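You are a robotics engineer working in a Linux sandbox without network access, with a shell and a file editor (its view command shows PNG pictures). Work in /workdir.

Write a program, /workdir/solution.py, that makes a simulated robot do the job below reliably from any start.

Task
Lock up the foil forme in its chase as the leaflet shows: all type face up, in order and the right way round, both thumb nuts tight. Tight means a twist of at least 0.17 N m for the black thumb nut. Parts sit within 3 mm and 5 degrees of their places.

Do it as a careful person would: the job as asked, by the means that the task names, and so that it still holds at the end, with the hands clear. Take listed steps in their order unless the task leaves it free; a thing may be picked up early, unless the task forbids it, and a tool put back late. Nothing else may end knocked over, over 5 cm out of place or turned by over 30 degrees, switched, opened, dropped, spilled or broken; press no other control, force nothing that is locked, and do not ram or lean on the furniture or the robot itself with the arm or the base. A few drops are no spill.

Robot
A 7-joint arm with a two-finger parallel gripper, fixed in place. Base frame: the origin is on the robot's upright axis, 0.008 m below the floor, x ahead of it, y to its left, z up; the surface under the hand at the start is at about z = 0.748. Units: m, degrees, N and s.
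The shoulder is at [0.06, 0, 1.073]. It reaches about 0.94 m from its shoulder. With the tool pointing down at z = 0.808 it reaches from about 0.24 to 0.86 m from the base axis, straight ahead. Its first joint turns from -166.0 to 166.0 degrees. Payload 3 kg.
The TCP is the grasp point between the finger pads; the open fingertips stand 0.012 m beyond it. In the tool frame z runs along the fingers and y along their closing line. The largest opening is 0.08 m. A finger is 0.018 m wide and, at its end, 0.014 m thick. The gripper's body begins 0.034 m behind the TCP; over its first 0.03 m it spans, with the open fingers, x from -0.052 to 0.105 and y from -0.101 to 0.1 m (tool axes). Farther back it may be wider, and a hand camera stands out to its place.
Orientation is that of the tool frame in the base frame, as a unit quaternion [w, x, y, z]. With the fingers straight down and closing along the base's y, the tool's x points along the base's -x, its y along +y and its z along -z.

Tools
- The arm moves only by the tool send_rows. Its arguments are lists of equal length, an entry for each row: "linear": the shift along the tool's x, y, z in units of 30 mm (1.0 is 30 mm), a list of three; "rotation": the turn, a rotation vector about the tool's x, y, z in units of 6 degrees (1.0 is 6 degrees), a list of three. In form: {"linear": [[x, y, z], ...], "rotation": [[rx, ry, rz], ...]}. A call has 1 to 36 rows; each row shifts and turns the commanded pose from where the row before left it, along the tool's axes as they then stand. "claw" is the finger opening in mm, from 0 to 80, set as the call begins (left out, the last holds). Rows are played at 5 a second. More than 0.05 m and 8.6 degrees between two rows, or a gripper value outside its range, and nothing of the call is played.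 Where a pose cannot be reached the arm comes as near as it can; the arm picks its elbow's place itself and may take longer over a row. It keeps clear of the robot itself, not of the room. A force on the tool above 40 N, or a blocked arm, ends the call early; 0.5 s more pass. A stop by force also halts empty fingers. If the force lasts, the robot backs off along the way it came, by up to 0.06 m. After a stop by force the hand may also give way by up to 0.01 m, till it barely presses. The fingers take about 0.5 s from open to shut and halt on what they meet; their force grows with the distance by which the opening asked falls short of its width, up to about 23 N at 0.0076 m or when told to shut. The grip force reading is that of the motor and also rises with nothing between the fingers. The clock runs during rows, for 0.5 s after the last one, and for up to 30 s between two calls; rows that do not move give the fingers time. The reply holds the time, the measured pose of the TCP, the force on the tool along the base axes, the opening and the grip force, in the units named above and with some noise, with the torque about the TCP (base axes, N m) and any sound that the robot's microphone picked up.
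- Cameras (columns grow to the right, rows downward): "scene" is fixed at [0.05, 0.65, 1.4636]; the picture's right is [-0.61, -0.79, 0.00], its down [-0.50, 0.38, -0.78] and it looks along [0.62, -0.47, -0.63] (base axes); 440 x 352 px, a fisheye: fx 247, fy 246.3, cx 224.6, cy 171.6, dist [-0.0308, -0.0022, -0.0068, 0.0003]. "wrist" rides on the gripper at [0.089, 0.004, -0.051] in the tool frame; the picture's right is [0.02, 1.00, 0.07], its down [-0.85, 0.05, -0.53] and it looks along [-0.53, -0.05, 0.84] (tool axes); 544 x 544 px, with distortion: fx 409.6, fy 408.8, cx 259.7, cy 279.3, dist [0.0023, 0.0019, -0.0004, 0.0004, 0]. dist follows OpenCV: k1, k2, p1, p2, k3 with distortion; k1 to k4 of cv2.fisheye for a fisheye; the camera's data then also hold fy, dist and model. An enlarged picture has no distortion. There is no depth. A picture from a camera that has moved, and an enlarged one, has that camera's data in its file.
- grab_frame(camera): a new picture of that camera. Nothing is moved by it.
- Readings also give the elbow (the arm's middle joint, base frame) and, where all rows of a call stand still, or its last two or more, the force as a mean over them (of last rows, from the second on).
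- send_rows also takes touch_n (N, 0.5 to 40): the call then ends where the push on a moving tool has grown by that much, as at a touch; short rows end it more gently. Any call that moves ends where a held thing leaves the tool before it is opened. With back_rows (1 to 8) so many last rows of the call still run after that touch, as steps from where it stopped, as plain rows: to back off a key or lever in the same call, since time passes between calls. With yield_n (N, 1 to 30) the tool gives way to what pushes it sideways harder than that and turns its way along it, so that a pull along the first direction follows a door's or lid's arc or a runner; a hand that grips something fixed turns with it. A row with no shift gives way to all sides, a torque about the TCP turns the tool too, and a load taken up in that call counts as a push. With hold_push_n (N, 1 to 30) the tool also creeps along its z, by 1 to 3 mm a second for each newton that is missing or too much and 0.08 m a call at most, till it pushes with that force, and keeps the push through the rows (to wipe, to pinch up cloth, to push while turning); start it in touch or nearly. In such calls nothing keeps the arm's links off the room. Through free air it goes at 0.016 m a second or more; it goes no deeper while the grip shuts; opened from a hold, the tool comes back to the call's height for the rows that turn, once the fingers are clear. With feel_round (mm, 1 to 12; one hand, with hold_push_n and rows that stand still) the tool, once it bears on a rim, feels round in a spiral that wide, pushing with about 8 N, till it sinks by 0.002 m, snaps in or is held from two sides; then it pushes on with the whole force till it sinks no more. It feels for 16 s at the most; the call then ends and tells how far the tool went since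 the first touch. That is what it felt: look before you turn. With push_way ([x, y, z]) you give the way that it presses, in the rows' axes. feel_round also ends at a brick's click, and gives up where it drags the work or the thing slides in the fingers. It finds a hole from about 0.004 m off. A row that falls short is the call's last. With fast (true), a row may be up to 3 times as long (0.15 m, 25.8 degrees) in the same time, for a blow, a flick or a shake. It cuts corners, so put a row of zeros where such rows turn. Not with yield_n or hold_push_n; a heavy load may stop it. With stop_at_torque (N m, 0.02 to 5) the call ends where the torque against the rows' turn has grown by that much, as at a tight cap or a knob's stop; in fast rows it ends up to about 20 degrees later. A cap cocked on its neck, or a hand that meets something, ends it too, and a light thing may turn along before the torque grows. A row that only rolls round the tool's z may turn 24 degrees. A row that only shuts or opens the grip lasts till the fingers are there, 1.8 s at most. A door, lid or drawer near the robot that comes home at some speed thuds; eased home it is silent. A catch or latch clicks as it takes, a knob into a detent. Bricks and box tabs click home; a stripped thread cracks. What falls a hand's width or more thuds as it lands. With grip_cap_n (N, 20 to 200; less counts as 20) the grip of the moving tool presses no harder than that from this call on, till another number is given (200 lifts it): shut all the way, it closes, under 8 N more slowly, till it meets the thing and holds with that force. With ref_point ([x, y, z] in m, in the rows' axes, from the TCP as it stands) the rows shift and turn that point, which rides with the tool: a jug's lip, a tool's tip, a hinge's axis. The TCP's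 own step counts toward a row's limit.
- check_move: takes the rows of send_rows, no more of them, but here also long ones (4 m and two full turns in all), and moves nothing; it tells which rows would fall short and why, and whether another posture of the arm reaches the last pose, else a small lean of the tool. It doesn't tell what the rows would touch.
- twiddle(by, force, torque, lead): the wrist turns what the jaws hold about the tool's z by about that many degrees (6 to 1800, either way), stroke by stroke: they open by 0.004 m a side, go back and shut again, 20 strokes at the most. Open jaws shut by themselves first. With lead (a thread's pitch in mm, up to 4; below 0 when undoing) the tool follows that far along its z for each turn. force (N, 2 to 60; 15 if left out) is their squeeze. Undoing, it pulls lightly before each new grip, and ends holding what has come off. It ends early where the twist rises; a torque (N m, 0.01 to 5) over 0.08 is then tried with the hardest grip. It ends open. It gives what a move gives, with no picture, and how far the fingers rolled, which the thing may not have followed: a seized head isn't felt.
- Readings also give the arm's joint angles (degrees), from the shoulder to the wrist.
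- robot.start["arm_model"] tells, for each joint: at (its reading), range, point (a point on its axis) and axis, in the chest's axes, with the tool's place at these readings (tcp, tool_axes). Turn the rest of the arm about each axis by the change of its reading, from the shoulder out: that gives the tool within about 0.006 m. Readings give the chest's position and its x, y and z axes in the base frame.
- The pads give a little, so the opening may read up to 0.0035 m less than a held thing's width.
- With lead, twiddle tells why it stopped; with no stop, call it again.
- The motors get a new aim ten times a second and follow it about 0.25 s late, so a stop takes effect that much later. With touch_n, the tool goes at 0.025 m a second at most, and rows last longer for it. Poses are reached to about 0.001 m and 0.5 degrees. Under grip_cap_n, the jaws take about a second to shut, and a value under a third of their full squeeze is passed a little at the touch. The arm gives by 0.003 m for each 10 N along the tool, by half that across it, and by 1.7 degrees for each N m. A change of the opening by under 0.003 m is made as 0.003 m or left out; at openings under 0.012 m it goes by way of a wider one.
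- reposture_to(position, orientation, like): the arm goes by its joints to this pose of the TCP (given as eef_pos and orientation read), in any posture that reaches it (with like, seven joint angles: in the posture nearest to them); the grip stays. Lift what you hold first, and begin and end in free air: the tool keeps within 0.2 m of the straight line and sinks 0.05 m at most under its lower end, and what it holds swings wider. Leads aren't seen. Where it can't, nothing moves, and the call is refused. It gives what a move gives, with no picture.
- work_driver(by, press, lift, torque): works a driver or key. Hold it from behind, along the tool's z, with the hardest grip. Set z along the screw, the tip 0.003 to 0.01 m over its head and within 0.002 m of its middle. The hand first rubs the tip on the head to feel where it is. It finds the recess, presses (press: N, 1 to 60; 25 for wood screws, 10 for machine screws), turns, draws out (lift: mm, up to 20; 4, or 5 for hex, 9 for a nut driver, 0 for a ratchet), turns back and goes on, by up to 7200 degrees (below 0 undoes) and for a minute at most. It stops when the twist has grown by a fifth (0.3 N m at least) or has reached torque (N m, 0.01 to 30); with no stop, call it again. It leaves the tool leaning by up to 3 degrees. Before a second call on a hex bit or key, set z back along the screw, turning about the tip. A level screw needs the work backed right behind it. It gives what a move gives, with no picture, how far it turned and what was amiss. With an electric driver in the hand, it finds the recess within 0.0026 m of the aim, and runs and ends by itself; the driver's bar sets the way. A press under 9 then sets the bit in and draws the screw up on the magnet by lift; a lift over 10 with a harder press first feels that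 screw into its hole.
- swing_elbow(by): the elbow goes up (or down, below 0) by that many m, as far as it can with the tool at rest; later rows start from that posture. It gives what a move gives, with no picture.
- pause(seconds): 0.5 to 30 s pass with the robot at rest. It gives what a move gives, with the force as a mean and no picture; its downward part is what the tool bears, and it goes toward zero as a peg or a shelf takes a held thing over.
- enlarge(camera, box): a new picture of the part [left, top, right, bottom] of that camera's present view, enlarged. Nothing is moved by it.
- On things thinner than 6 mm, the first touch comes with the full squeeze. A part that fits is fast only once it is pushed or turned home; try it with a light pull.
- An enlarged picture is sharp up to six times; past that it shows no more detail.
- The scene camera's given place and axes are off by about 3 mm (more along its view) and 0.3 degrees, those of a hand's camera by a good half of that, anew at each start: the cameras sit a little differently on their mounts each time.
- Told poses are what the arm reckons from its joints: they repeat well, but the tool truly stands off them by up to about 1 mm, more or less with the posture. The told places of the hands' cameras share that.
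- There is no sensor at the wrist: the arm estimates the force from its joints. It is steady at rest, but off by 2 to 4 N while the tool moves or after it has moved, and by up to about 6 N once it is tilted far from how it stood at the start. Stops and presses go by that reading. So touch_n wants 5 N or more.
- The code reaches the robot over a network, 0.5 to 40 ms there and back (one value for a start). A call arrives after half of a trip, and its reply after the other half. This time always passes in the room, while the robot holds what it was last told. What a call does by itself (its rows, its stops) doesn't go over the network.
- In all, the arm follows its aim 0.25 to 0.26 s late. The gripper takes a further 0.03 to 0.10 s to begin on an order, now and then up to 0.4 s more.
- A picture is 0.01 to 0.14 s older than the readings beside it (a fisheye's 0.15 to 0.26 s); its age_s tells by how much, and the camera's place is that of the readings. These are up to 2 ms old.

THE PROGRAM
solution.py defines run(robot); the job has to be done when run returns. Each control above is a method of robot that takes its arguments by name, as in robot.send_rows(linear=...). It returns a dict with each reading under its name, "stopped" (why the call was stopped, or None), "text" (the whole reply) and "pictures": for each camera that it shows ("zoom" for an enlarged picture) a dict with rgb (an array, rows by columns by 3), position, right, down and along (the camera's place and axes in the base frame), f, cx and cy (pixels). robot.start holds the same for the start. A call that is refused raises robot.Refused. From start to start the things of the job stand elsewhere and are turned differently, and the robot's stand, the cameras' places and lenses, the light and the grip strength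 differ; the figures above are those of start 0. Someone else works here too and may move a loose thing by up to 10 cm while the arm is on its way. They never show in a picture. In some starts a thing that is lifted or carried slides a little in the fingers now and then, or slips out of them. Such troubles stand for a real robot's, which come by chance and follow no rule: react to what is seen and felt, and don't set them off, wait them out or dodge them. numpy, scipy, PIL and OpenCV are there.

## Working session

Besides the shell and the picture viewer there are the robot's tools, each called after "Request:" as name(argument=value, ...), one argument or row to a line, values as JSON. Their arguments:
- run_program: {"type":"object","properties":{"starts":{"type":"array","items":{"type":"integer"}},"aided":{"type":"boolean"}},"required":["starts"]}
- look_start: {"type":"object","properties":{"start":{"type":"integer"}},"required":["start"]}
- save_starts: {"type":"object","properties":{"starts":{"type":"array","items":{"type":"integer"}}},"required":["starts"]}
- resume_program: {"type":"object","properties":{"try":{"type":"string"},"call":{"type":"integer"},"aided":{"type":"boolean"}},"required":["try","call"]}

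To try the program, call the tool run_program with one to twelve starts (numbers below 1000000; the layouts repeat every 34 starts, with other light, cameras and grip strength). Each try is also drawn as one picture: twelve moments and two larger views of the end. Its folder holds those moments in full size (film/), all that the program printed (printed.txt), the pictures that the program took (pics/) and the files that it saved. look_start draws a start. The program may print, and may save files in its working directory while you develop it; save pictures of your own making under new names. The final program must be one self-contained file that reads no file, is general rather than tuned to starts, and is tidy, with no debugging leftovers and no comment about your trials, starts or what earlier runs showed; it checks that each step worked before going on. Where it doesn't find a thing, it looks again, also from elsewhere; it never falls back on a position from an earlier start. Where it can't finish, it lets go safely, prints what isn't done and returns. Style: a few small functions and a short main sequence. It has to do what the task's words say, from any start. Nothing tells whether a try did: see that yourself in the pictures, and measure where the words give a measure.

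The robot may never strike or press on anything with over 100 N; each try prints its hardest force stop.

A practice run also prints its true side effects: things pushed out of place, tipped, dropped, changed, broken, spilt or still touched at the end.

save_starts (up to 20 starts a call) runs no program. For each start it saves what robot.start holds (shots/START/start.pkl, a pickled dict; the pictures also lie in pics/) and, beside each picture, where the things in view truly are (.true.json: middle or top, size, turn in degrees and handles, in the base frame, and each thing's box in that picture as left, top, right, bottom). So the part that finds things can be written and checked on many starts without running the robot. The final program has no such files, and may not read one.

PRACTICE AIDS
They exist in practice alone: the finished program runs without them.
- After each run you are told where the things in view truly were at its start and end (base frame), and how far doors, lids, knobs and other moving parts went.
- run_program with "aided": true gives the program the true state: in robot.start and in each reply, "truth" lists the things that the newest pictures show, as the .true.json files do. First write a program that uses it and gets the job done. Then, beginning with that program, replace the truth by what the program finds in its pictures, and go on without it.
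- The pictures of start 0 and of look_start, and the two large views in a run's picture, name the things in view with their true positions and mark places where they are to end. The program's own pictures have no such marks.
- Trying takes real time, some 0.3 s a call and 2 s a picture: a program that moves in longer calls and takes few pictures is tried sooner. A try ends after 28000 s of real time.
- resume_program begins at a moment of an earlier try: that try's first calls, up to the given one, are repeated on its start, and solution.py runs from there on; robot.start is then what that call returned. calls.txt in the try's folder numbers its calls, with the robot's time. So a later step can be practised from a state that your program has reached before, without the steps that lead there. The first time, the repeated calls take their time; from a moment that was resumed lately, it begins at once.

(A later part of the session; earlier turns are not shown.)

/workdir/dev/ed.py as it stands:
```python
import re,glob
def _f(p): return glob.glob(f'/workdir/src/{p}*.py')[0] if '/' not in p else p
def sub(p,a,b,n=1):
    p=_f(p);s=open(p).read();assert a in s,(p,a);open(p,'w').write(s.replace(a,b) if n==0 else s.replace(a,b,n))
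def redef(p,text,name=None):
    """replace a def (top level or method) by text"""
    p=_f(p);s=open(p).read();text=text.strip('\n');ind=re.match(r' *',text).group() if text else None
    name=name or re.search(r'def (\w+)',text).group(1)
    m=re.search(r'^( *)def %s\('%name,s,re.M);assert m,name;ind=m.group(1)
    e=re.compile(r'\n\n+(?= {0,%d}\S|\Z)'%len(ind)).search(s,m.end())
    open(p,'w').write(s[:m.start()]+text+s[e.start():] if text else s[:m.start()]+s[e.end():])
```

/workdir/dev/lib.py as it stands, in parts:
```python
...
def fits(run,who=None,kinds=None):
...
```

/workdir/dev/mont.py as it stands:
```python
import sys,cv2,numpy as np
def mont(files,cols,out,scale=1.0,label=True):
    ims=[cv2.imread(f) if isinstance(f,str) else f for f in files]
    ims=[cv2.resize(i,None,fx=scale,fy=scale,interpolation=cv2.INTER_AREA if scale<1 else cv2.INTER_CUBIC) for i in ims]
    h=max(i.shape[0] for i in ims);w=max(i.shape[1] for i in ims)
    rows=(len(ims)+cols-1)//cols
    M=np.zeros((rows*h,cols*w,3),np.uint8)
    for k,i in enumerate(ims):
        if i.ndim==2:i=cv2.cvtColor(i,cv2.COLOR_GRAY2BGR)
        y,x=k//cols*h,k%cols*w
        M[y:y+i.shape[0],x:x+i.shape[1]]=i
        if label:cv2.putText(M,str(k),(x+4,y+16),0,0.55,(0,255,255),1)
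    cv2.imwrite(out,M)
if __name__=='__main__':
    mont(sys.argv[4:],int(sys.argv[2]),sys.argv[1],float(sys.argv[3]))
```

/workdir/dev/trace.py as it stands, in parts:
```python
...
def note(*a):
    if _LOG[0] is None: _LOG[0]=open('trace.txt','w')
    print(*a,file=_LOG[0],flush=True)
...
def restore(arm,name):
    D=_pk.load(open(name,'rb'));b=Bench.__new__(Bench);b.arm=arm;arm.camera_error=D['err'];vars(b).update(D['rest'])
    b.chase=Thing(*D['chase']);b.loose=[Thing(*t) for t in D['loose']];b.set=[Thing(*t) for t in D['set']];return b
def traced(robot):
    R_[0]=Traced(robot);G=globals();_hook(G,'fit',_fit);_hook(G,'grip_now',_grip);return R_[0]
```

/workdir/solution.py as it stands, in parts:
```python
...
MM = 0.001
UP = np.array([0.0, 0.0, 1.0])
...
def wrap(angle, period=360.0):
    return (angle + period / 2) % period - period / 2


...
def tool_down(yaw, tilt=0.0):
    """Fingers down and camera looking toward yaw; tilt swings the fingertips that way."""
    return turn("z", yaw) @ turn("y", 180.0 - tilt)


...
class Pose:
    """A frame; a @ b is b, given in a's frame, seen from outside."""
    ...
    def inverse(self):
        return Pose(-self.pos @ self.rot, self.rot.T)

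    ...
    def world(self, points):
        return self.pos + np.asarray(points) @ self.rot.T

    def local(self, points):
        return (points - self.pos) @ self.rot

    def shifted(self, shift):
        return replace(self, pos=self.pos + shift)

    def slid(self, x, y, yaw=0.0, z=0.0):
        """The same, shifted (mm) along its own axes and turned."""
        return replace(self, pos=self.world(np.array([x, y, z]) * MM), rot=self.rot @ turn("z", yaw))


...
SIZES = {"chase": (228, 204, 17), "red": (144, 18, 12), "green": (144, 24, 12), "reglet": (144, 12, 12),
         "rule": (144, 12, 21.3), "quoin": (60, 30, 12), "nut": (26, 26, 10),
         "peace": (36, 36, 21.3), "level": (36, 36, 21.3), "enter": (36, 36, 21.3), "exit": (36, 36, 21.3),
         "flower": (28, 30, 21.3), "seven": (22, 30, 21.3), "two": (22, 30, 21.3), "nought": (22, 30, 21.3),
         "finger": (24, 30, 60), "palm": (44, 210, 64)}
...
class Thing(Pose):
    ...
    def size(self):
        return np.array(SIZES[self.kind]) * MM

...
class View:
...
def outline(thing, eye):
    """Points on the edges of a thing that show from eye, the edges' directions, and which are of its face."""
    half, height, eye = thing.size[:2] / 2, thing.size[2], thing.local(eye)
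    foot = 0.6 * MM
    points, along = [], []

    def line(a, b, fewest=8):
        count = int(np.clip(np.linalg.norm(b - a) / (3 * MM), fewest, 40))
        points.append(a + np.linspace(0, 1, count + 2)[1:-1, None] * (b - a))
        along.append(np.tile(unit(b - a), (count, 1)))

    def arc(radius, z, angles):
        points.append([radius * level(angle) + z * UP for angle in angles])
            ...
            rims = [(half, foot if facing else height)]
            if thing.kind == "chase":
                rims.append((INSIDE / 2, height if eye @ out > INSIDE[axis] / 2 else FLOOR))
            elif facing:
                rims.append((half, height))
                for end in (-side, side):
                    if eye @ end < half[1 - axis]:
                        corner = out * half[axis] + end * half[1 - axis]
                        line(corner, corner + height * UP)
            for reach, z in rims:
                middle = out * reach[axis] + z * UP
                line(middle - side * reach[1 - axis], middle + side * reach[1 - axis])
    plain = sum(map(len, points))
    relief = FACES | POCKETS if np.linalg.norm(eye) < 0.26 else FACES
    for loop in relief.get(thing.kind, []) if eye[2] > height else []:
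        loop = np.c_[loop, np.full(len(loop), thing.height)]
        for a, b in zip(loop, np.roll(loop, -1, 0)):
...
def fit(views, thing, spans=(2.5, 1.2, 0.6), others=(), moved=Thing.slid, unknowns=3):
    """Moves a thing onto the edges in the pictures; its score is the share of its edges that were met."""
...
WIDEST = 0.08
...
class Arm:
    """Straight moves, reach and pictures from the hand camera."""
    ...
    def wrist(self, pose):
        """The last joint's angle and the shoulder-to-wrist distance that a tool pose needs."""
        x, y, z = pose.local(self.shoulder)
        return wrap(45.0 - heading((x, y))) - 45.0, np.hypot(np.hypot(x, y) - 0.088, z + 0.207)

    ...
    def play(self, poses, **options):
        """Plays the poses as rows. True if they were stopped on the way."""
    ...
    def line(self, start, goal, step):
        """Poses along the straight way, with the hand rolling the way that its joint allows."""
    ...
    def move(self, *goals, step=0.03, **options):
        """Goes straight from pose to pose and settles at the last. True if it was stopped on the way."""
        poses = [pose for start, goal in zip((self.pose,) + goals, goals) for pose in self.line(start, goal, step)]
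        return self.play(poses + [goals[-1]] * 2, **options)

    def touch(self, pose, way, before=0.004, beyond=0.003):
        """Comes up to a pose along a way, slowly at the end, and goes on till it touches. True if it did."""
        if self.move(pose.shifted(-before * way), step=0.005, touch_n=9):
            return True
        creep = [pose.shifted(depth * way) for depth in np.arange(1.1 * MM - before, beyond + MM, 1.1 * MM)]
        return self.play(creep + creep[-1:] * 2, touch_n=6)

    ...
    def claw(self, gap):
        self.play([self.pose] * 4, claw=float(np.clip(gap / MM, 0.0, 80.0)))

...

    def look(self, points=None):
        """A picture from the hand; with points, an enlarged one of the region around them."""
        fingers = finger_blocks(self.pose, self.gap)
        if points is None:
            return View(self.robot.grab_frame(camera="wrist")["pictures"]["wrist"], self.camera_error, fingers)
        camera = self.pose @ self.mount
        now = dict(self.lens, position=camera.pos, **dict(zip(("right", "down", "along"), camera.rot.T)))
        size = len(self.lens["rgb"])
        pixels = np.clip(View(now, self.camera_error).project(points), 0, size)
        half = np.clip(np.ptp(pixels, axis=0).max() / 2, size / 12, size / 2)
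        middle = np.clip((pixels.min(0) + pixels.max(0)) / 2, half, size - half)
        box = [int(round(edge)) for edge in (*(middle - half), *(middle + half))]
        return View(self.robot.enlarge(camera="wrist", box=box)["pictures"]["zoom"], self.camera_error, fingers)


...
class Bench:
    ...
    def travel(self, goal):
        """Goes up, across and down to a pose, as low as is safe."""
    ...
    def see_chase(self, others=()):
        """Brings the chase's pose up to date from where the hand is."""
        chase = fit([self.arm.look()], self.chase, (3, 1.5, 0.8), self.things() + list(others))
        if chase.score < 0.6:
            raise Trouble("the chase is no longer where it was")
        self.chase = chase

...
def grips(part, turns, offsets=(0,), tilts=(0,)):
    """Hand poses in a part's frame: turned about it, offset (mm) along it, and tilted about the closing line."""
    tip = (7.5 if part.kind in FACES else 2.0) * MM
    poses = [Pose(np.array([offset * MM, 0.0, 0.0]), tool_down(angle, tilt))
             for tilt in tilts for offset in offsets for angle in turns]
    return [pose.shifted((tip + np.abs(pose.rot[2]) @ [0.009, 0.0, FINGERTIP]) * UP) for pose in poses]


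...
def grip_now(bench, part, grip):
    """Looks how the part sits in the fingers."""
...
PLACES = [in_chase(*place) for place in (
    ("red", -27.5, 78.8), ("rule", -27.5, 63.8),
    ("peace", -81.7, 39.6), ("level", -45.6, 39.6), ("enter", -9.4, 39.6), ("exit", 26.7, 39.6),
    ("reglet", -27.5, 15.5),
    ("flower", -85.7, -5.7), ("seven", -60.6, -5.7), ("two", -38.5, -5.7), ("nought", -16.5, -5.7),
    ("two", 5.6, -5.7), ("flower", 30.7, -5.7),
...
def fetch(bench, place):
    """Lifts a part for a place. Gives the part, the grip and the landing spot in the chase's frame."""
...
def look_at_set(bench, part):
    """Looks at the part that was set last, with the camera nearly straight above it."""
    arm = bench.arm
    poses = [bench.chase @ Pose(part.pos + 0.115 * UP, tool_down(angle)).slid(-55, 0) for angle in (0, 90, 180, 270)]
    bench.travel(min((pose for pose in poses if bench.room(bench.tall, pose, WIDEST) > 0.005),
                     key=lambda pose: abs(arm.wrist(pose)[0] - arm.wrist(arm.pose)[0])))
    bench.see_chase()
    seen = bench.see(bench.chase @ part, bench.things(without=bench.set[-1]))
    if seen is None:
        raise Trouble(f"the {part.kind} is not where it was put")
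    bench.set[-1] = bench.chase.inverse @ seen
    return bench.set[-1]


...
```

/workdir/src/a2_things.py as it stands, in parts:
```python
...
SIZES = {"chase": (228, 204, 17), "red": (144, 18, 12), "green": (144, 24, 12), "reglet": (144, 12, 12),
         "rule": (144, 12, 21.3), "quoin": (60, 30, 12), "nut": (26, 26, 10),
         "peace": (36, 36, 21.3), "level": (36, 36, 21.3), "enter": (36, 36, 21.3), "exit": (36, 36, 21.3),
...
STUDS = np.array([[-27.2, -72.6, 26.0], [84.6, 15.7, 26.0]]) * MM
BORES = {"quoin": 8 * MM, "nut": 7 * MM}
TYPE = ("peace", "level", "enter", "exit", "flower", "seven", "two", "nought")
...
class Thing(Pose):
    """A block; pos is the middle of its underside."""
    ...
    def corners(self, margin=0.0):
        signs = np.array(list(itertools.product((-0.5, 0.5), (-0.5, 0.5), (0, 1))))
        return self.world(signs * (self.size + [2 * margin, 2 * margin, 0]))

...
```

View /workdir/v/m.png

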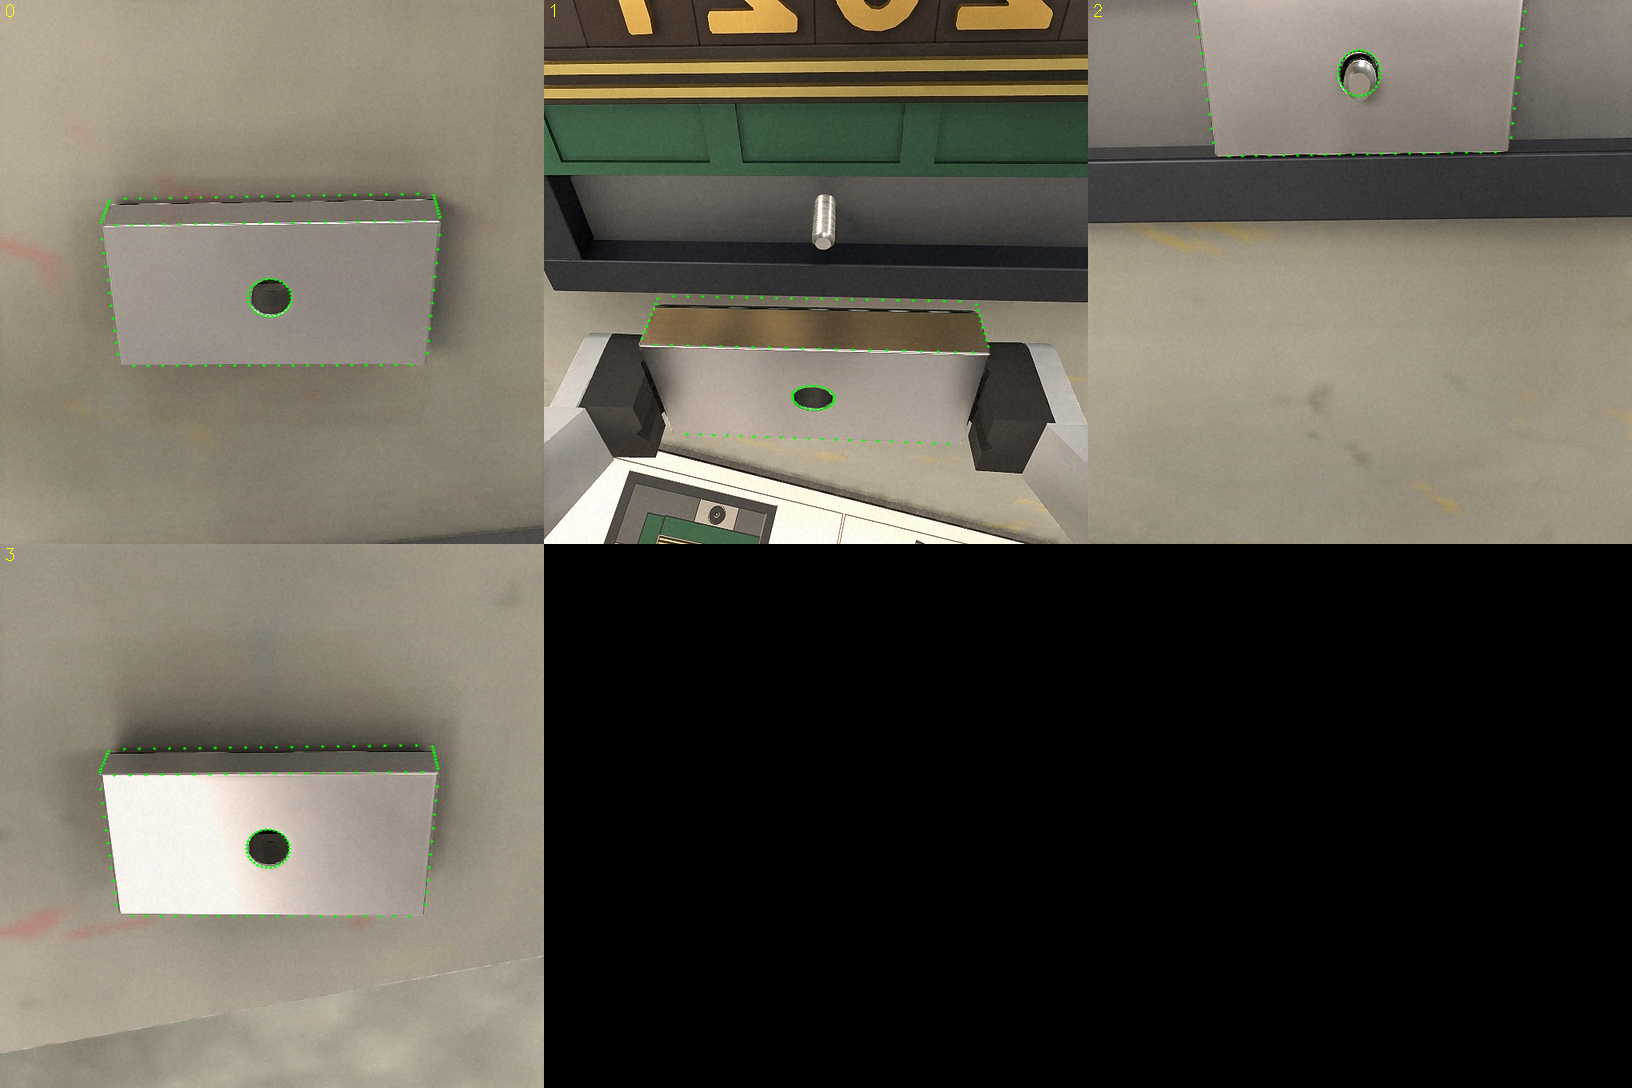

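```bash
cd /workdir && cat > /tmp/e.py <<'E'
exec(open('/workdir/dev/ed.py').read())
sub('b1','''    foot = 0.6 * MM
''','''    foot = (3.0 if thing.kind == "quoin" else 0.6) * MM
''')
sub('b1','line(corner, corner + height * UP)','line(corner + foot * UP, corner + height * UP)')
sub('c_','''    def look(self, points=None):''','''    def viewpoint(self, target, rot, distance):
        """The tool pose with that turn from which the camera sees target clear of the fingers."""
        return Pose(target - rot @ self.mount.world(distance * np.array([0.0, -0.2, 1.0])), rot)

    def look(self, points=None):''')
sub('g_','''    poses = [bench.chase @ Pose(part.pos + 0.115 * UP, tool_down(angle)).slid(-55, 0) for angle in (0, 90, 180, 270)]
''','''    poses = [bench.chase @ arm.viewpoint(part.top, part.rot @ tool_down(angle), 0.17)
             for angle in ((90, 270) if part.size[0] > WIDEST else (0, 90, 180, 270))]
''')
E
python /tmp/e.py; cat > /tmp/a.py <<'E'
exec(open('/workdir/dev/lib.py').read())
F=list(fits('018_start9','see','quoin'))
for sz in((60,30,12),(59.6,29.6,12),(59.2,29.2,12),(59.2,29.6,11.7),(59,29,12)):
    SIZES['quoin']=sz
    print(sz,[round(fit([v],g,(3,2,1.2,.6),o).score,2) for v,g,t,o in F])
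E
python /tmp/a.py; cat src/*.py dev/trace.py dev/x1.py > solution.py
```

```text
(60, 30, 12) [np.float64(0.78), np.float64(0.63), np.float64(0.69)]
(59.6, 29.6, 12) [np.float64(0.94), np.float64(0.72), np.float64(0.87)]
(59.2, 29.2, 12) [np.float64(0.71), np.float64(0.86), np.float64(0.88)]
(59.2, 29.6, 11.7) [np.float64(0.8), np.float64(0.77), np.float64(0.92)]
(59, 29, 12) [np.float64(0.61), np.float64(0.86), np.float64(0.7)]
```

```bash
cd /workdir && sed -i 's/"quoin": (60, 30, 12)/"quoin": (59.5, 29.5, 12)/' src/a2_things.py && cat src/*.py dev/trace.py dev/x1.py > solution.py && python -c "import solution"
```

```text
(no output)
```

Request:
resume_program(
  try="015_start9",
  call=430,
  aided=true,
)

```text
start 9: the program ran to its end; ended at 1195 s after 154 calls; force stops 0; side effects: none; picture: runs/019_start9/film.png
truly, at the start (base frame, m): steel chase middle [0.402, 0.408, 0.762], turned 166.0 degrees; red head furniture middle [0.714, 0.254, 0.755], turned 15.0 degrees; beech reglet middle [0.28, 0.637, 0.755], turned -115.0 degrees; green furniture middle [-0.024, 0.595, 0.755], turned -124.0 degrees; green furniture middle [0.621, 0.084, 0.755], turned -77.0 degrees; brass rule middle [0.133, 0.728, 0.76], turned -23.0 degrees; brass rule middle [0.713, 0.374, 0.76], turned -54.0 degrees; peace character type middle [0.584, 0.209, 0.76], turned -20.0 degrees; level character type middle [0.196, 0.451, 0.76], turned 119.0 degrees; enter character type middle [0.752, 0.17, 0.76], turned -25.0 degrees; exit character type middle [0.07, 0.586, 0.76], turned 78.0 degrees; flower ornament middle [0.228, 0.527, 0.76], turned -28.0 degrees; figure seven type middle [0.529, 0.269, 0.76], turned -149.0 degrees; figure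 two type middle [0.136, 0.411, 0.76], turned 33.0 degrees; figure nought type middle [0.639, 0.303, 0.76], turned 44.0 degrees; figure two type middle [0.13, 0.541, 0.76], turned 11.0 degrees
truly, at the end (base frame, m): steel chase middle [0.402, 0.408, 0.762], turned 166.0 degrees; red head furniture middle [0.41, 0.325, 0.763], turned 166.0 degrees; beech reglet middle [0.425, 0.386, 0.763], turned -14.0 degrees; green furniture middle [0.344, 0.407, 0.763], turned 76.0 degrees; green furniture middle [0.44, 0.444, 0.763], turned -14.0 degrees; brass rule middle [0.436, 0.427, 0.768], turned -14.0 degrees; brass rule middle [0.413, 0.339, 0.768], turned 166.0 degrees; peace character type middle [0.472, 0.349, 0.768], turned 166.0 degrees; level character type middle [0.437, 0.358, 0.768], turned 166.0 degrees; enter character type middle [0.402, 0.367, 0.768], turned 166.0 degrees; exit character type middle [0.367, 0.376, 0.768], turned 166.0 degrees; flower ornament middle [0.487, 0.392, 0.768], turned -14.0 degrees; figure seven type middle [0.462, 0.398, 0.768], turned 166.0 degrees; figure two type middle [0.398, 0.414, 0.768], turned 166.0 degrees; figure nought type middle [0.42, 0.409, 0.768], turned 166.0 degrees; figure two type middle [0.441, 0.403, 0.768], turned 166.0 degrees
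```

```bash
cd /workdir && grep -E "SET|held" runs/019_start9/trace.txt; sed -n '/===== 18/,$p' runs/019_start9/trace.txt | cut -c1-700
```

```text
held rule [-0.34 -0.   -0.72] [ 0.   -0.14  0.  ] true [-0.54  0.32  0.6 ]
SET rule [0.29 1.19 0.  ] 0.1
held green [-0.38 -0.    0.25] [-0.   -0.28 -0.  ] true [-0.45 -0.2   0.81]
SET green [ 0.69  1.16 -0.  ] 0.1
held green [-0.12  0.   -0.39] [ 0.   -1.07  0.  ] true [-0.37 -0.05  1.36]
SET green [-0.33  0.73 -0.  ] -0.1
held quoin [ 0.   -0.    0.44] [-0.  -1.2  0. ] true [-0.35 -0.73  0.6 ]
SET quoin [0.17 0.31 0.  ] 0.1
held quoin [-1.2  -0.   -0.71] [ 0.   -0.11  0.  ] true None
SET quoin [0.18 0.55 0.  ] -0.1
held nut [-5.59 -0.    4.05] [-0.    0.35 -0.  ] true None
SET nut [0. 0. 0.] 0.0
===== 18 nut 129 983.8
  130 send nut/fetch/travel/move 16  [488.4 129.  864.3] F [-0.4  2.7 -1.3] w 63.7 g 0 q [ 30   6 -12 148   2  27 -30] 
  131 enlarge nut/fetch/see/look {'box': [220, 102, 371, 253]}
fit nut 0.76 moved [-0.81  0.14  0.  ] 9.4 vs true None
  132 send nut/fetch/pick/move 13 {'claw': np.float64(38.00000000000001)} [486.3 129.  798. ] F [1.1 0.9 0.3] w 37.6 g 0 q [ 40  18 -20 146  22  17  36] 
  133 send nut/fetch/pick/move 10 {'touch_n': 9} [486.8 129.  763. ] F [ 0.4  1.1 -0.5] w 37.6 g 0 q [ 36  25 -14 144  26  14  32] 
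  134 send nut/fetch/pick/claw 4 {'claw': 0.0} [486.8 129.  763. ] F [ 0.4  1.2 -0.5] w 23.4 g 38 q [ 36  25 -14 144  26  14  32] 
  135 send nut/fetch/pick/move 7  [486.5 128.9 813.7] F [-0.2  1.1 -2.3] w 23.4 g 38 q [ 42  16 -22 147  18  20  38] 
  136 send nut/travel/move 31  [447.6 472.  821.8] F [ 0.7  1.1 -2.8] w 23.4 g 38 q [  33   33   18  113  -17   36 -103] 
  137 grab_frame nut/see_chase/look 
fit chase 0.98 moved [0.13 0.12 0.  ] 0.1 vs true [-0.14 -0.39  0.06] -0.2
  138 enlarge nut/grip_now/look {'box': [145, 249, 413, 517]}
held nut [-5.59 -0.    4.05] [-0.    0.35 -0.  ] true None
  139 send nut/move 4  [446.3 471.9 794.5] F [ 0.3  0.1 -1.1] w 23.4 g 38 q [  33   37   17  113  -19   33 -103] 
over [ -0.11   0.16 -11.44] 0.09706415150259318
  140 enlarge nut/rep/look {'box': [172, 236, 390, 454]}
  true None
  141 send nut/touch/move 3 {'touch_n': 9} [446.2 472.  793.2] F [-0.1  0.1 -1.1] w 23.4 g 38 q [  33   37   17  112  -19   33 -103] 
  142 send nut/touch 11 {'touch_n': 6} [446.6 472.  788.7] F [-0.1  0.5 -0.4] w 23.4 g 39 q [  34   38   17  112  -19   33 -102] STOP row 5: the force on the tool changed by as much as was aske
touch [ 0.15 -0.01 -5.64] 0.09707898053432018
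  143 enlarge nut/rep/look {'box': [165, 250, 395, 480]}
  true None
  144 twid nut 0 {'by': 720, 'lead': 1.0, 'force': 15, 'torque': 0.22} [446.6 471.9 786.8] F [ 1.4  1.1 -0.7] w 38.0 g 0 q [ 56  36  -6 112   5  32  62] 
    {'stopped': None, 't': 1048.6, 'mean force': [1.46, 1.12, -0.76], 'torque': [-0.04, 0.44, -0.02], 'fingers rolled': 720.0, 'strokes': 5}
t: 1048.6 | eef_pos: [0.4466, 0.4719, 0.7868] | orientation: [0.003, 0.127, 0.992, -0.006] | force: [1.4, 1.1, -0.7] | mean force: [1.46, 1.12, -0.76] | torque: [-0.04, 0.44, -0.02] | gripper_width: 0.038 | grasp_force: 0.0 | joint angles: [56.4, 36.3, -5.5, 112.5, 5.0, 31.7, 62.3] | elbow: [0.2071, 0.207, 1.279] | chest position: [-0.0, 0.0002, 1.0731] | chest axes: [[1.0, 0.0, 0.0], [0.0, 1.0, 0.0], [0.0, 0.0, 1.0]] | fingers rolled: 720.0 | strokes: 5
twiddle [ 0.18  0.09 -3.74] 179.64449808597533
  145 enlarge nut/rep/look {'box': [163, 253, 398, 488]}
  true None
  146 twid nut 0 {'by': 720, 'lead': 1.0, 'force': 15, 'torque': 0.22} [446.8 471.8 784.5] F [ 0.5  1.1 -0.3] w 38.0 g 0 q [ 58  37  -7 112   6  32  62] 
    {'stopped': None, 't': 1098.0, 'mean force': [0.26, 1.18, -0.37], 'torque': [-0.1, 0.31, -0.15], 'fingers rolled': 720.0, 'strokes': 5}
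t: 1098.0 | eef_pos: [0.4468, 0.4718, 0.7845] | orientation: [0.001, 0.136, 0.991, -0.008] | force: [0.5, 1.1, -0.3] | mean force: [0.26, 1.18, -0.37] | torque: [-0.1, 0.31, -0.15] | gripper_width: 0.038 | grasp_force: 0.2 | joint angles: [57.5, 36.8, -6.7, 112.0, 6.5, 32.3, 62.3] | elbow: [0.2051, 0.2098, 1.2769] | chest position: [-0.0, 0.0002, 1.0731] | chest axes: [[1.0, 0.0, 0.0], [0.0, 1.0, 0.0], [0.0, 0.0, 1.0]] | fingers rolled: 720.0 | strokes: 5
twiddle [ 0.4   0.14 -1.44] 178.60672541878574
  147 enlarge nut/rep/look {'box': [158, 258, 398, 498]}
  true None
  148 twid nut 0 {'by': 720, 'lead': 1.0, 'force': 15, 'torque': 0.22} [446.4 471.4 783.8] F [ 0.4  1.6 -0.4] w 38.0 g 0 q [ 54  37  -3 112   2  32  64] 
    {'stopped': None, 't': 1159.3, 'mean force': [0.59, 1.68, -0.48], 'torque': [0.05, 0.43, -0.07], 'fingers rolled': 650.0, 'strokes': 7}
t: 1159.3 | eef_pos: [0.4464, 0.4714, 0.7838] | orientation: [-0.001, 0.131, 0.991, -0.009] | force: [0.4, 1.6, -0.4] | mean force: [0.59, 1.68, -0.48] | torque: [0.05, 0.43, -0.07] | gripper_width: 0.038 | grasp_force: 0.1 | joint angles: [53.5, 36.7, -2.7, 112.0, 2.4, 32.3, 64.4] | elbow: [0.215, 0.202, 1.277] | chest position: [-0.0, 0.0002, 1.0731] | chest axes: [[1.0, 0.0, 0.0], [0.0, 1.0, 0.0], [0.0, 0.0, 1.0]] | fingers rolled: 650.0 | strokes: 7
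twiddle [ 0.11  0.62 -0.74] 179.17292159206522
  149 enlarge nut/rep/look {'box': [161, 261, 402, 502]}
  true None
  150 twid nut 0 {'by': 720, 'lead': 1.0, 'force': 15, 'torque': 0.22} [446.5 471.7 784.1] F [ 1.   0.8 -1.5] w 38.0 g 0 q [ 30  39  21 112 -24  34 -37] STOP t the wrist rose to the torque asked for
    {'stopped': 'the twist at the wrist rose to the torque asked for', 't': 1190.5, 'mean force': [0.88, 0.8, -1.52], 'torque': [-0.08, 0.18, -0.03], 'fingers rolled': 61.0, 'strokes': 4}
t: 1190.5 | eef_pos: [0.4465, 0.4717, 0.7841] | orientation: [0.004, 0.785, -0.619, 0.0] | force: [1.0, 0.8, -1.5] | mean force: [0.88, 0.8, -1.52] | torque: [-0.08, 0.18, -0.03] | gripper_width: 0.038 | grasp_force: 0.1 | joint angles: [29.8, 39.1, 20.7, 111.5, -23.6, 34.1, -37.4] | elbow: [0.2702, 0.1538, 1.2699] | chest position: [-0.0, 0.0002, 1.0731] | chest axes: [[1.0, 0.0, 0.0], [0.0, 1.0, 0.0], [0.0, 0.0, 1.0]] | fingers rolled: 61.0 | strokes: 4 | stopped: the twist at the wrist rose to the torque asked for
twiddle [ 0.13  0.31 -1.04] -62.279908712530556
  151 enlarge nut/rep/look {'box': [153, 236, 429, 512]}
  true None
  152 send nut/claw 4 {'claw': 40.0} [446.5 471.7 784.1] F [ 1.   0.8 -1.5] w 40.9 g 0 q [ 30  39  21 112 -24  34 -37] 
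  153 send nut/move 11  [446.4 472.2 882.7] F [ 0.3  0.5 -2.8] w 40.9 g 0 q [ 14  31  38 113 -27  45 -97] 
  154 grab_frame nut/look 
SET nut [0. 0. 0.] 0.0
```

```bash
cd /workdir && ls runs/019_start9/pics/*.png | tail -11 && python dev/mont.py v/m.png 0.8 3 $(ls runs/019_start9/pics/*.png | tail -10 | sed -n '1p;3p;5p;6p;9p;10p')
```

```text
runs/019_start9/pics/614_zoom.png
runs/019_start9/pics/616_zoom.png
runs/019_start9/pics/622_wrist.png
runs/019_start9/pics/623_zoom.png
runs/019_start9/pics/625_zoom.png
runs/019_start9/pics/628_zoom.png
runs/019_start9/pics/631_zoom.png
runs/019_start9/pics/633_zoom.png
runs/019_start9/pics/636_zoom.png
runs/019_start9/pics/638_zoom.png
runs/019_start9/pics/641_wrist.pngTraceback (most recent call last):
  File "/workdir/dev/mont.py", line 15, in <module>
    mont(sys.argv[4:],int(sys.argv[2]),sys.argv[1],float(sys.argv[3]))
                      ~~~^^^^^^^^^^^^^
ValueError: invalid literal for int() with base 10: '0.8'
```

View /workdir/v/m.png

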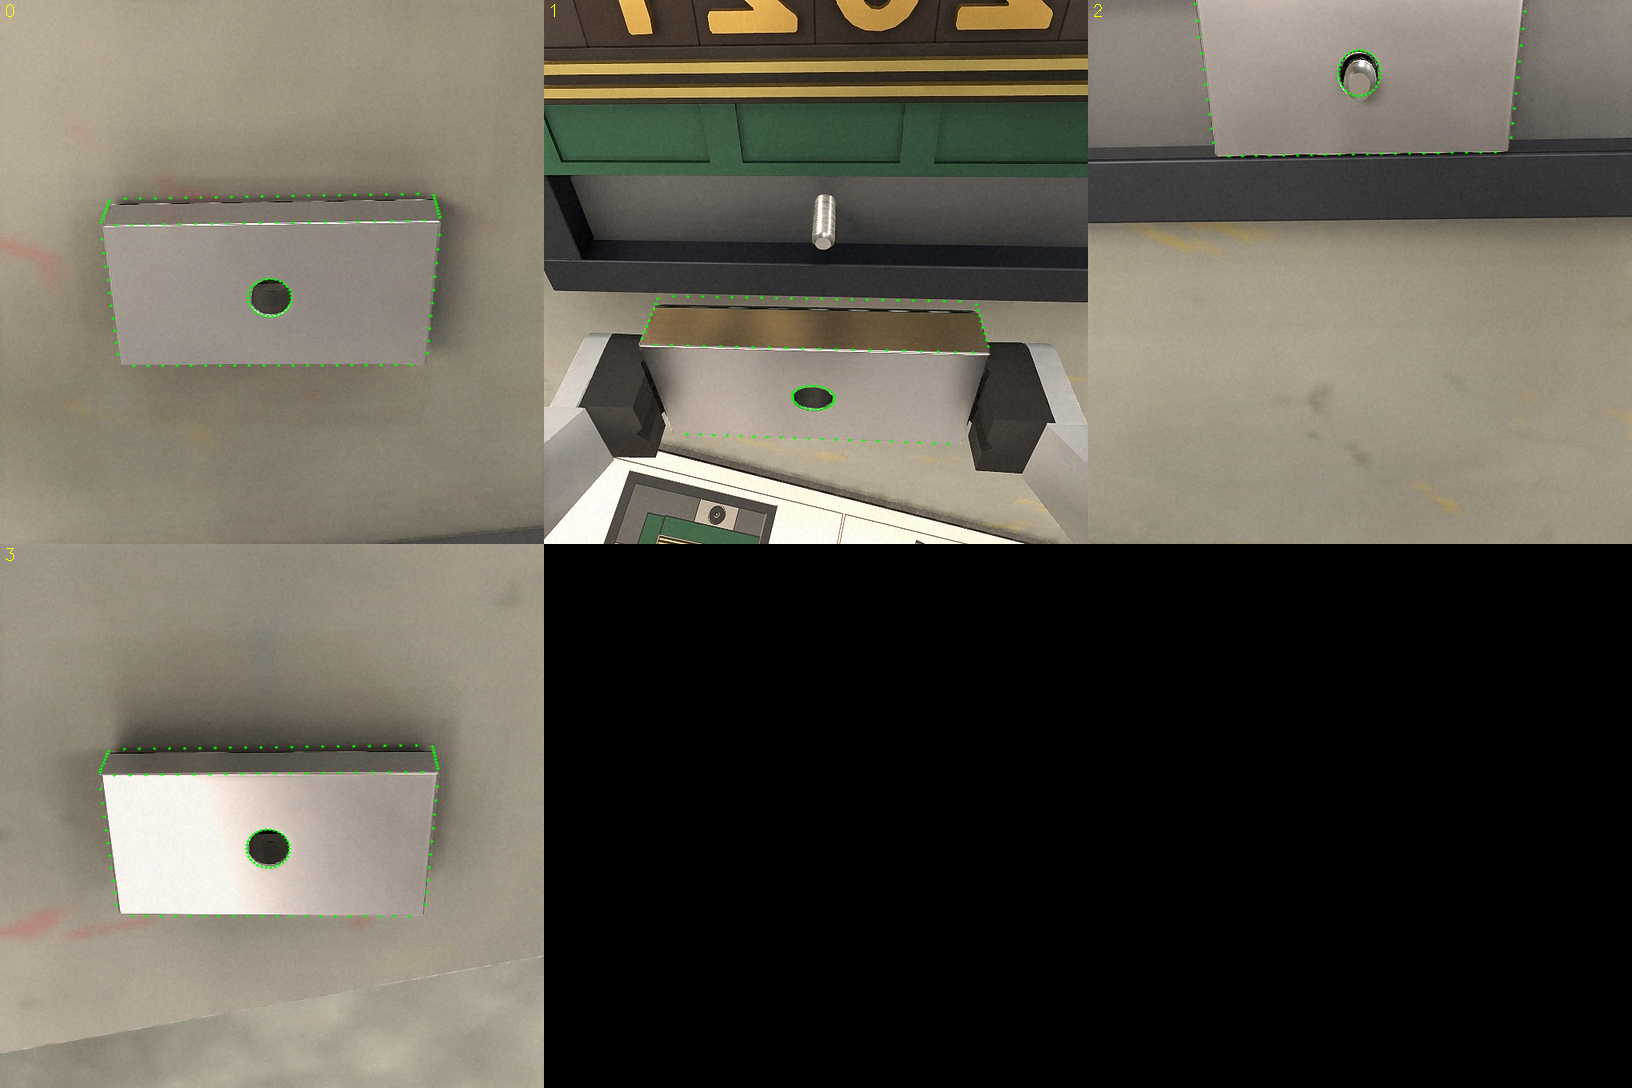

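```bash
cd /workdir && P=runs/019_start9/pics; python dev/mont.py v/m.png 3 0.8 $P/616_zoom.png $P/623_zoom.png $P/628_zoom.png $P/631_zoom.png $P/638_zoom.png $P/641_wrist.png
```

```text
(no output)
```

View /workdir/v/m.png

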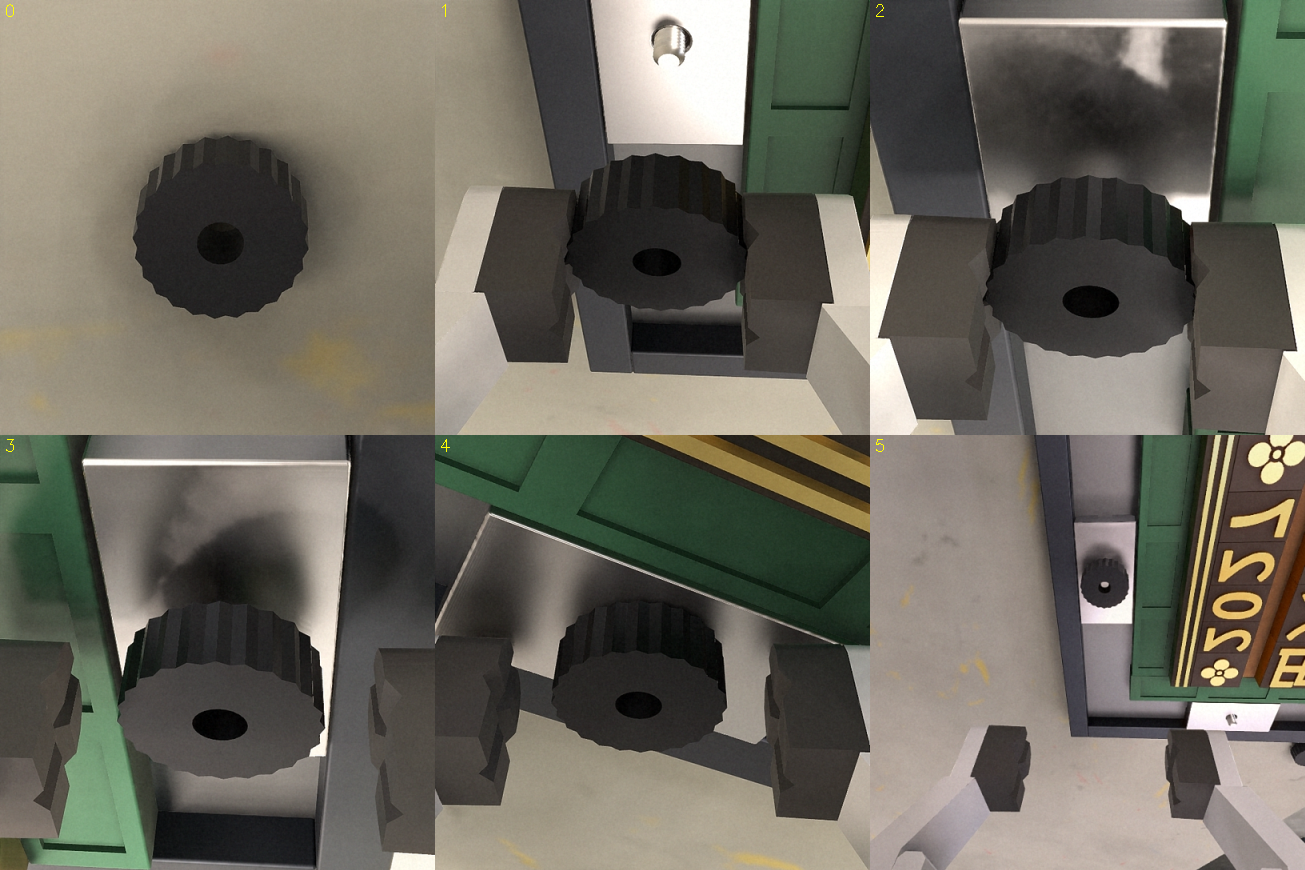

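```bash
cd /workdir && cat > /tmp/a.py <<'E'
exec(open('/workdir/dev/lib.py').read())
F=list(fits('019_start9','see grip_now','nut'))
for d in(23,23.5,24,24.5):
  for h in (9,10,11):
    SIZES['nut']=(d,d,h);o_=[]
    for b in (6,6.5,7):
        BORES['nut']=b*MM;o_+=[[round(float(fit([v],g,(3,2,1.2,.6),o).score),2) for v,g,t,o in F]]
    print(d,h,o_)
E
python /tmp/a.py; tail -2 runs/019_start9/calls.txt | cut -c1-150
```

```text
23 9 [[0.58, 0.64], [0.39, 0.46], [0.45, 0.52]]
23 10 [[0.46, 0.81], [0.43, 0.93], [0.43, 0.83]]
23 11 [[0.6, 0.8], [0.57, 0.71], [0.59, 0.73]]
23.5 9 [[0.54, 0.55], [0.55, 0.56], [0.57, 0.63]]
23.5 10 [[0.58, 0.85], [0.69, 0.97], [0.62, 0.9]]
23.5 11 [[0.77, 0.77], [0.84, 0.66], [0.77, 0.66]]
24 9 [[0.58, 0.67], [0.68, 0.73], [0.72, 0.72]]
24 10 [[0.8, 0.83], [0.9, 0.92], [0.9, 0.99]]
24 11 [[0.8, 0.7], [0.86, 0.73], [0.83, 0.71]]
24.5 9 [[0.96, 0.89], [0.99, 0.96], [0.99, 0.98]]
24.5 10 [[0.84, 0.83], [0.95, 0.89], [0.95, 0.99]]
24.5 11 [[0.8, 0.6], [0.87, 0.7], [0.86, 0.69]]
583 1194.6 s send_rows
584 1194.7 s grab_frame
```

```bash
cd /workdir && sed -i 's/"nut": (26, 26, 10)/"nut": (24, 24, 10)/; s/"nut": 7 \* MM/"nut": 6.5 * MM/' src/a2_things.py
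cat > dev/x1.py <<'E'
def run(robot):
    robot=traced(robot);arm=Arm(robot);bench=restore(arm,'/workdir/runs/019_start9/n18.pkl');bench.set.append(PLACES[18]);place=PLACES[19]
    try:
        part,grip,spot=fetch(bench,place)
        grip=min(grips(place,range(0,360,15)),key=lambda g:abs(arm.wrist(bench.chase@place@g)[0]+90))
        bench.travel((bench.chase@spot@grip).shifted(.04*UP));bench.see_chase([arm.pose@grip.inverse@Thing(np.zeros(3),np.eye(3),'nut')]);grip_now(bench,part,grip)
        pose=bench.chase@place@grip
        def rep(t): note('REP',t,pose.local(arm.pose.pos)/MM,'%.1f'%wrap(pose.yaw-arm.pose.yaw),'T',arm.state['torque'],'F',arm.state['force'],str(arm.state['stopped'])[:60],{k:v for k,v in arm.state.items() if 'sound' in k or 'heard' in k})
        arm.move(pose.shifted(.012*UP));rep('over')
        arm.touch(pose.shifted(.006*UP),-UP,beyond=.005);rep('touch')
        z=5.5
        for k in range(30):
            st=arm.play([pose.slid(0,0,a,-z+a/360) for a in range(10,91,10)]+[pose.slid(0,0,90,-z+.25)]*2,stop_at_torque=.25);rep('stroke %d'%k);z=max(z-.25,0.3)
            arm.claw(.032)
            if st: rep('open')
            arm.play([pose.slid(0,0,a,-z) for a in np.linspace(wrap(pose.yaw-arm.pose.yaw),0,6)[1:]]+[pose.slid(0,0,0,-z)]);arm.claw(0)
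            if k%8==0: arm.look((bench.chase@place).corners(.01))
            if st and k>18: break
        rep('regrip')
        for a in range(1,16):
            arm.play([pose.slid(0,0,a*a*.4,-z)]*4);rep('creep %.1f'%(a*a*.4))
        note(arm.state['text']);arm.look((bench.chase@place).corners(.01))
        arm.claw(.04);rep('open')
        for k in range(4): arm.state=robot.pause(seconds=1);rep('pause')
        arm.move(pose.shifted(.1*UP));arm.look()
    except Exception: note(_tb.format_exc()[-300:])
E
cat src/*.py dev/trace.py dev/x1.py > solution.py
```

```text
(no output)
```

Request:
resume_program(
  try="019_start9",
  call=584,
)

```text
start 9: the program ran to its end; ended at 1304 s after 57 calls; force stops 0; side effects: forme nut0 is still touched; picture: runs/020_start9/film.png
truly, at the start (base frame, m): steel chase middle [0.402, 0.408, 0.762], turned 166.0 degrees; red head furniture middle [0.714, 0.254, 0.755], turned 15.0 degrees; beech reglet middle [0.28, 0.637, 0.755], turned -115.0 degrees; green furniture middle [-0.024, 0.595, 0.755], turned -124.0 degrees; green furniture middle [0.621, 0.084, 0.755], turned -77.0 degrees; brass rule middle [0.133, 0.728, 0.76], turned -23.0 degrees; brass rule middle [0.713, 0.374, 0.76], turned -54.0 degrees; peace character type middle [0.584, 0.209, 0.76], turned -20.0 degrees; level character type middle [0.196, 0.451, 0.76], turned 119.0 degrees; enter character type middle [0.752, 0.17, 0.76], turned -25.0 degrees; exit character type middle [0.07, 0.586, 0.76], turned 78.0 degrees; flower ornament middle [0.228, 0.527, 0.76], turned -28.0 degrees; figure seven type middle [0.529, 0.269, 0.76], turned -149.0 degrees; figure two type middle [0.136, 0.411, 0.76], turned 33.0 degrees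; figure nought type middle [0.639, 0.303, 0.76], turned 44.0 degrees; figure two type middle [0.13, 0.541, 0.76], turned 11.0 degrees
truly, at the end (base frame, m): steel chase middle [0.402, 0.408, 0.762], turned 166.0 degrees; red head furniture middle [0.41, 0.325, 0.763], turned 166.0 degrees; beech reglet middle [0.426, 0.386, 0.763], turned -14.0 degrees; green furniture middle [0.344, 0.408, 0.763], turned 76.0 degrees; green furniture middle [0.44, 0.444, 0.763], turned -14.0 degrees; brass rule middle [0.436, 0.427, 0.768], turned -14.0 degrees; brass rule middle [0.414, 0.34, 0.768], turned 166.0 degrees; enter character type middle [0.402, 0.367, 0.768], turned 166.0 degrees; exit character type middle [0.367, 0.376, 0.768], turned 166.0 degrees; flower ornament middle [0.487, 0.392, 0.768], turned -14.0 degrees; figure two type middle [0.399, 0.415, 0.768], turned 166.0 degrees; flower ornament middle [0.375, 0.421, 0.768], turned 166.0 degrees; wedge quoin middle [0.317, 0.414, 0.763], turned 75.0 degrees; wedge quoin middle [0.447, 0.472, 0.763], turned 166.0 degrees; black thumb nut middle [0.317, 0.414, 0.777], turned 105.0 degrees; leaflet middle [0.509, 0.775, 0.881], turned -39.0 degrees
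```

```bash
cd /workdir; grep -E "REP|held|Error|Trouble|^fit" runs/020_start9/trace.txt | cut -c1-200
```

```text
fit nut 0.86 moved [-0.19 -0.12  0.  ] -0.0 vs true None
fit chase 0.99 moved [-0.3  -0.03  0.  ] -0.0 vs true None
held nut [-0.68 -0.    1.16] [ 0.    0.92 -0.  ] true None
REP over [  0.28   0.23 -11.84] -0.1 T [-0.01, 0.29, 0.09] F [0.4, 0.4, 0.2] None {}
REP touch [-0.33 -0.23 -6.24] -0.1 T [0.03, 0.39, 0.09] F [1.0, -0.7, -0.3] stopped in row 5: the force on the tool changed by as much a {}
REP stroke 0 [-0.63  0.05 -5.94] 90.2 T [-0.04, 0.26, -0.03] F [-2.2, 0.8, 0.4] None {}
REP stroke 1 [-0.59  0.72 -5.74] 89.8 T [-0.15, 0.51, 0.0] F [0.3, 0.9, 1.0] None {}
REP stroke 2 [-0.63  0.86 -4.74] 90.3 T [-0.06, 0.37, -0.15] F [-2.7, -1.1, -0.8] None {}
REP stroke 3 [-0.58  0.14 -4.54] 90.0 T [-0.08, 0.34, -0.05] F [0.9, 0.5, -2.1] None {}
REP stroke 4 [-0.41  0.85 -4.74] 90.1 T [-0.16, 0.45, -0.06] F [-1.3, -2.4, 2.9] None {}
REP stroke 5 [-0.54  0.   -3.74] 90.2 T [-0.08, 0.42, -0.05] F [-2.9, 3.2, -1.6] None {}
REP stroke 6 [-0.53  1.03 -4.04] 90.2 T [-0.09, 0.47, 0.06] F [-4.0, -2.3, 1.9] None {}
REP stroke 7 [-0.35  1.16 -2.74] 90.1 T [-0.14, 0.32, -0.07] F [-4.6, -2.7, -1.3] None {}
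REP stroke 8 [-0.64 -0.17 -4.24] 90.1 T [-0.16, 0.46, 0.09] F [-1.2, 0.1, 2.0] None {}
REP stroke 9 [-0.57  0.36 -2.34] 90.2 T [-0.14, 0.32, -0.03] F [0.2, 5.0, -4.9] None {}
```

```bash
cd /workdir && tail -22 runs/020_start9/trace.txt | cut -c1-260
```

```text
  47 send claw 4 {'claw': 0.0} [317.2 414.6 787.6] F [-2.4 -0.6 -0.6] w 23.4 g 38 q [ 24  27  29 137 -34  23 -68] 
  48 send  11 {'stop_at_torque': 0.25} [316.2 414.4 787.3] F [-1.2  0.1  2. ] w 23.4 g 38 q [ 44  24  12 138 -15  19   8] 
REP stroke 8 [-0.64 -0.17 -4.24] 90.1 T [-0.16, 0.46, 0.09] F [-1.2, 0.1, 2.0] None {}
  49 send claw 4 {'claw': 32.0} [317.1 414.5 787.4] F [0.3 1.4 1. ] w 31.4 g 0 q [ 44  24  12 138 -15  19   8] 
  50 send  6  [317.2 414.2 785.6] F [-0.8  1.6 -1. ] w 31.4 g 0 q [ 24  27  29 137 -36  23 -67] 
  51 send claw 4 {'claw': 0.0} [317.4 414.4 785.7] F [-0.1  2.8 -0.8] w 23.4 g 38 q [ 24  27  29 137 -36  23 -67] 
  52 enlarge look {'box': [154, 253, 397, 495]}
  53 send  11 {'stop_at_torque': 0.25} [316.  413.9 785.4] F [ 0.2  5.  -4.9] w 23.4 g 38 q [ 43  24  13 138 -16  19   9] 
REP stroke 9 [-0.57  0.36 -2.34] 90.2 T [-0.14, 0.32, -0.03] F [0.2, 5.0, -4.9] None {}
  54 send claw 4 {'claw': 32.0} [316.  413.9 784.4] F [ 0.1  1.3 -0.7] w 31.4 g 0 q [ 43  24  13 138 -16  19   9] 
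  55 send  6  [317.4 413.5 788. ] F [ 0.6  1.8 -1. ] w 31.4 g 0 q [ 23  27  30 137 -36  23 -67] 
  56 send claw 4 {'claw': 0.0} [317.7 413.9 788. ] F [ 1.3  3.7 -0.9] w 23.1 g 38 q [ 23  27  30 137 -36  23 -67] 
  REFUSED send_rows  {'stop_at_torque': 0.25} row 1 steps farther than a row can; nothing moved
.r,name)(**k)
           ~~~~~~~~~~~~~~~~~^^^^^
           ~~~~~~~~~~~~^^
Refused: row 1 steps farther than a row can; nothing moved
```

```bash
cd /workdir && python - <<'E'
exec(open('/workdir/dev/ed.py').read())
sub('dev/x1.py',"st=arm.play([pose.slid(0,0,a,-z+a/360) for a in range(10,91,10)]+[pose.slid(0,0,90,-z+.25)]*2,stop_at_torque=.25)","st=arm.move(pose.slid(0,0,90,-z+.25),stop_at_torque=.25)")
sub('dev/x1.py',"arm.play([pose.slid(0,0,a,-z) for a in np.linspace(wrap(pose.yaw-arm.pose.yaw),0,6)[1:]]+[pose.slid(0,0,0,-z)])","arm.move(pose.slid(0,0,0,-z))")
sub('dev/x1.py',"arm.play([pose.slid(0,0,a*a*.4,-z)]*4)","arm.move(pose.slid(0,0,a*a*.4,-z))")
E
cat src/*.py dev/trace.py dev/x1.py > solution.py
```

```text
(no output)
```

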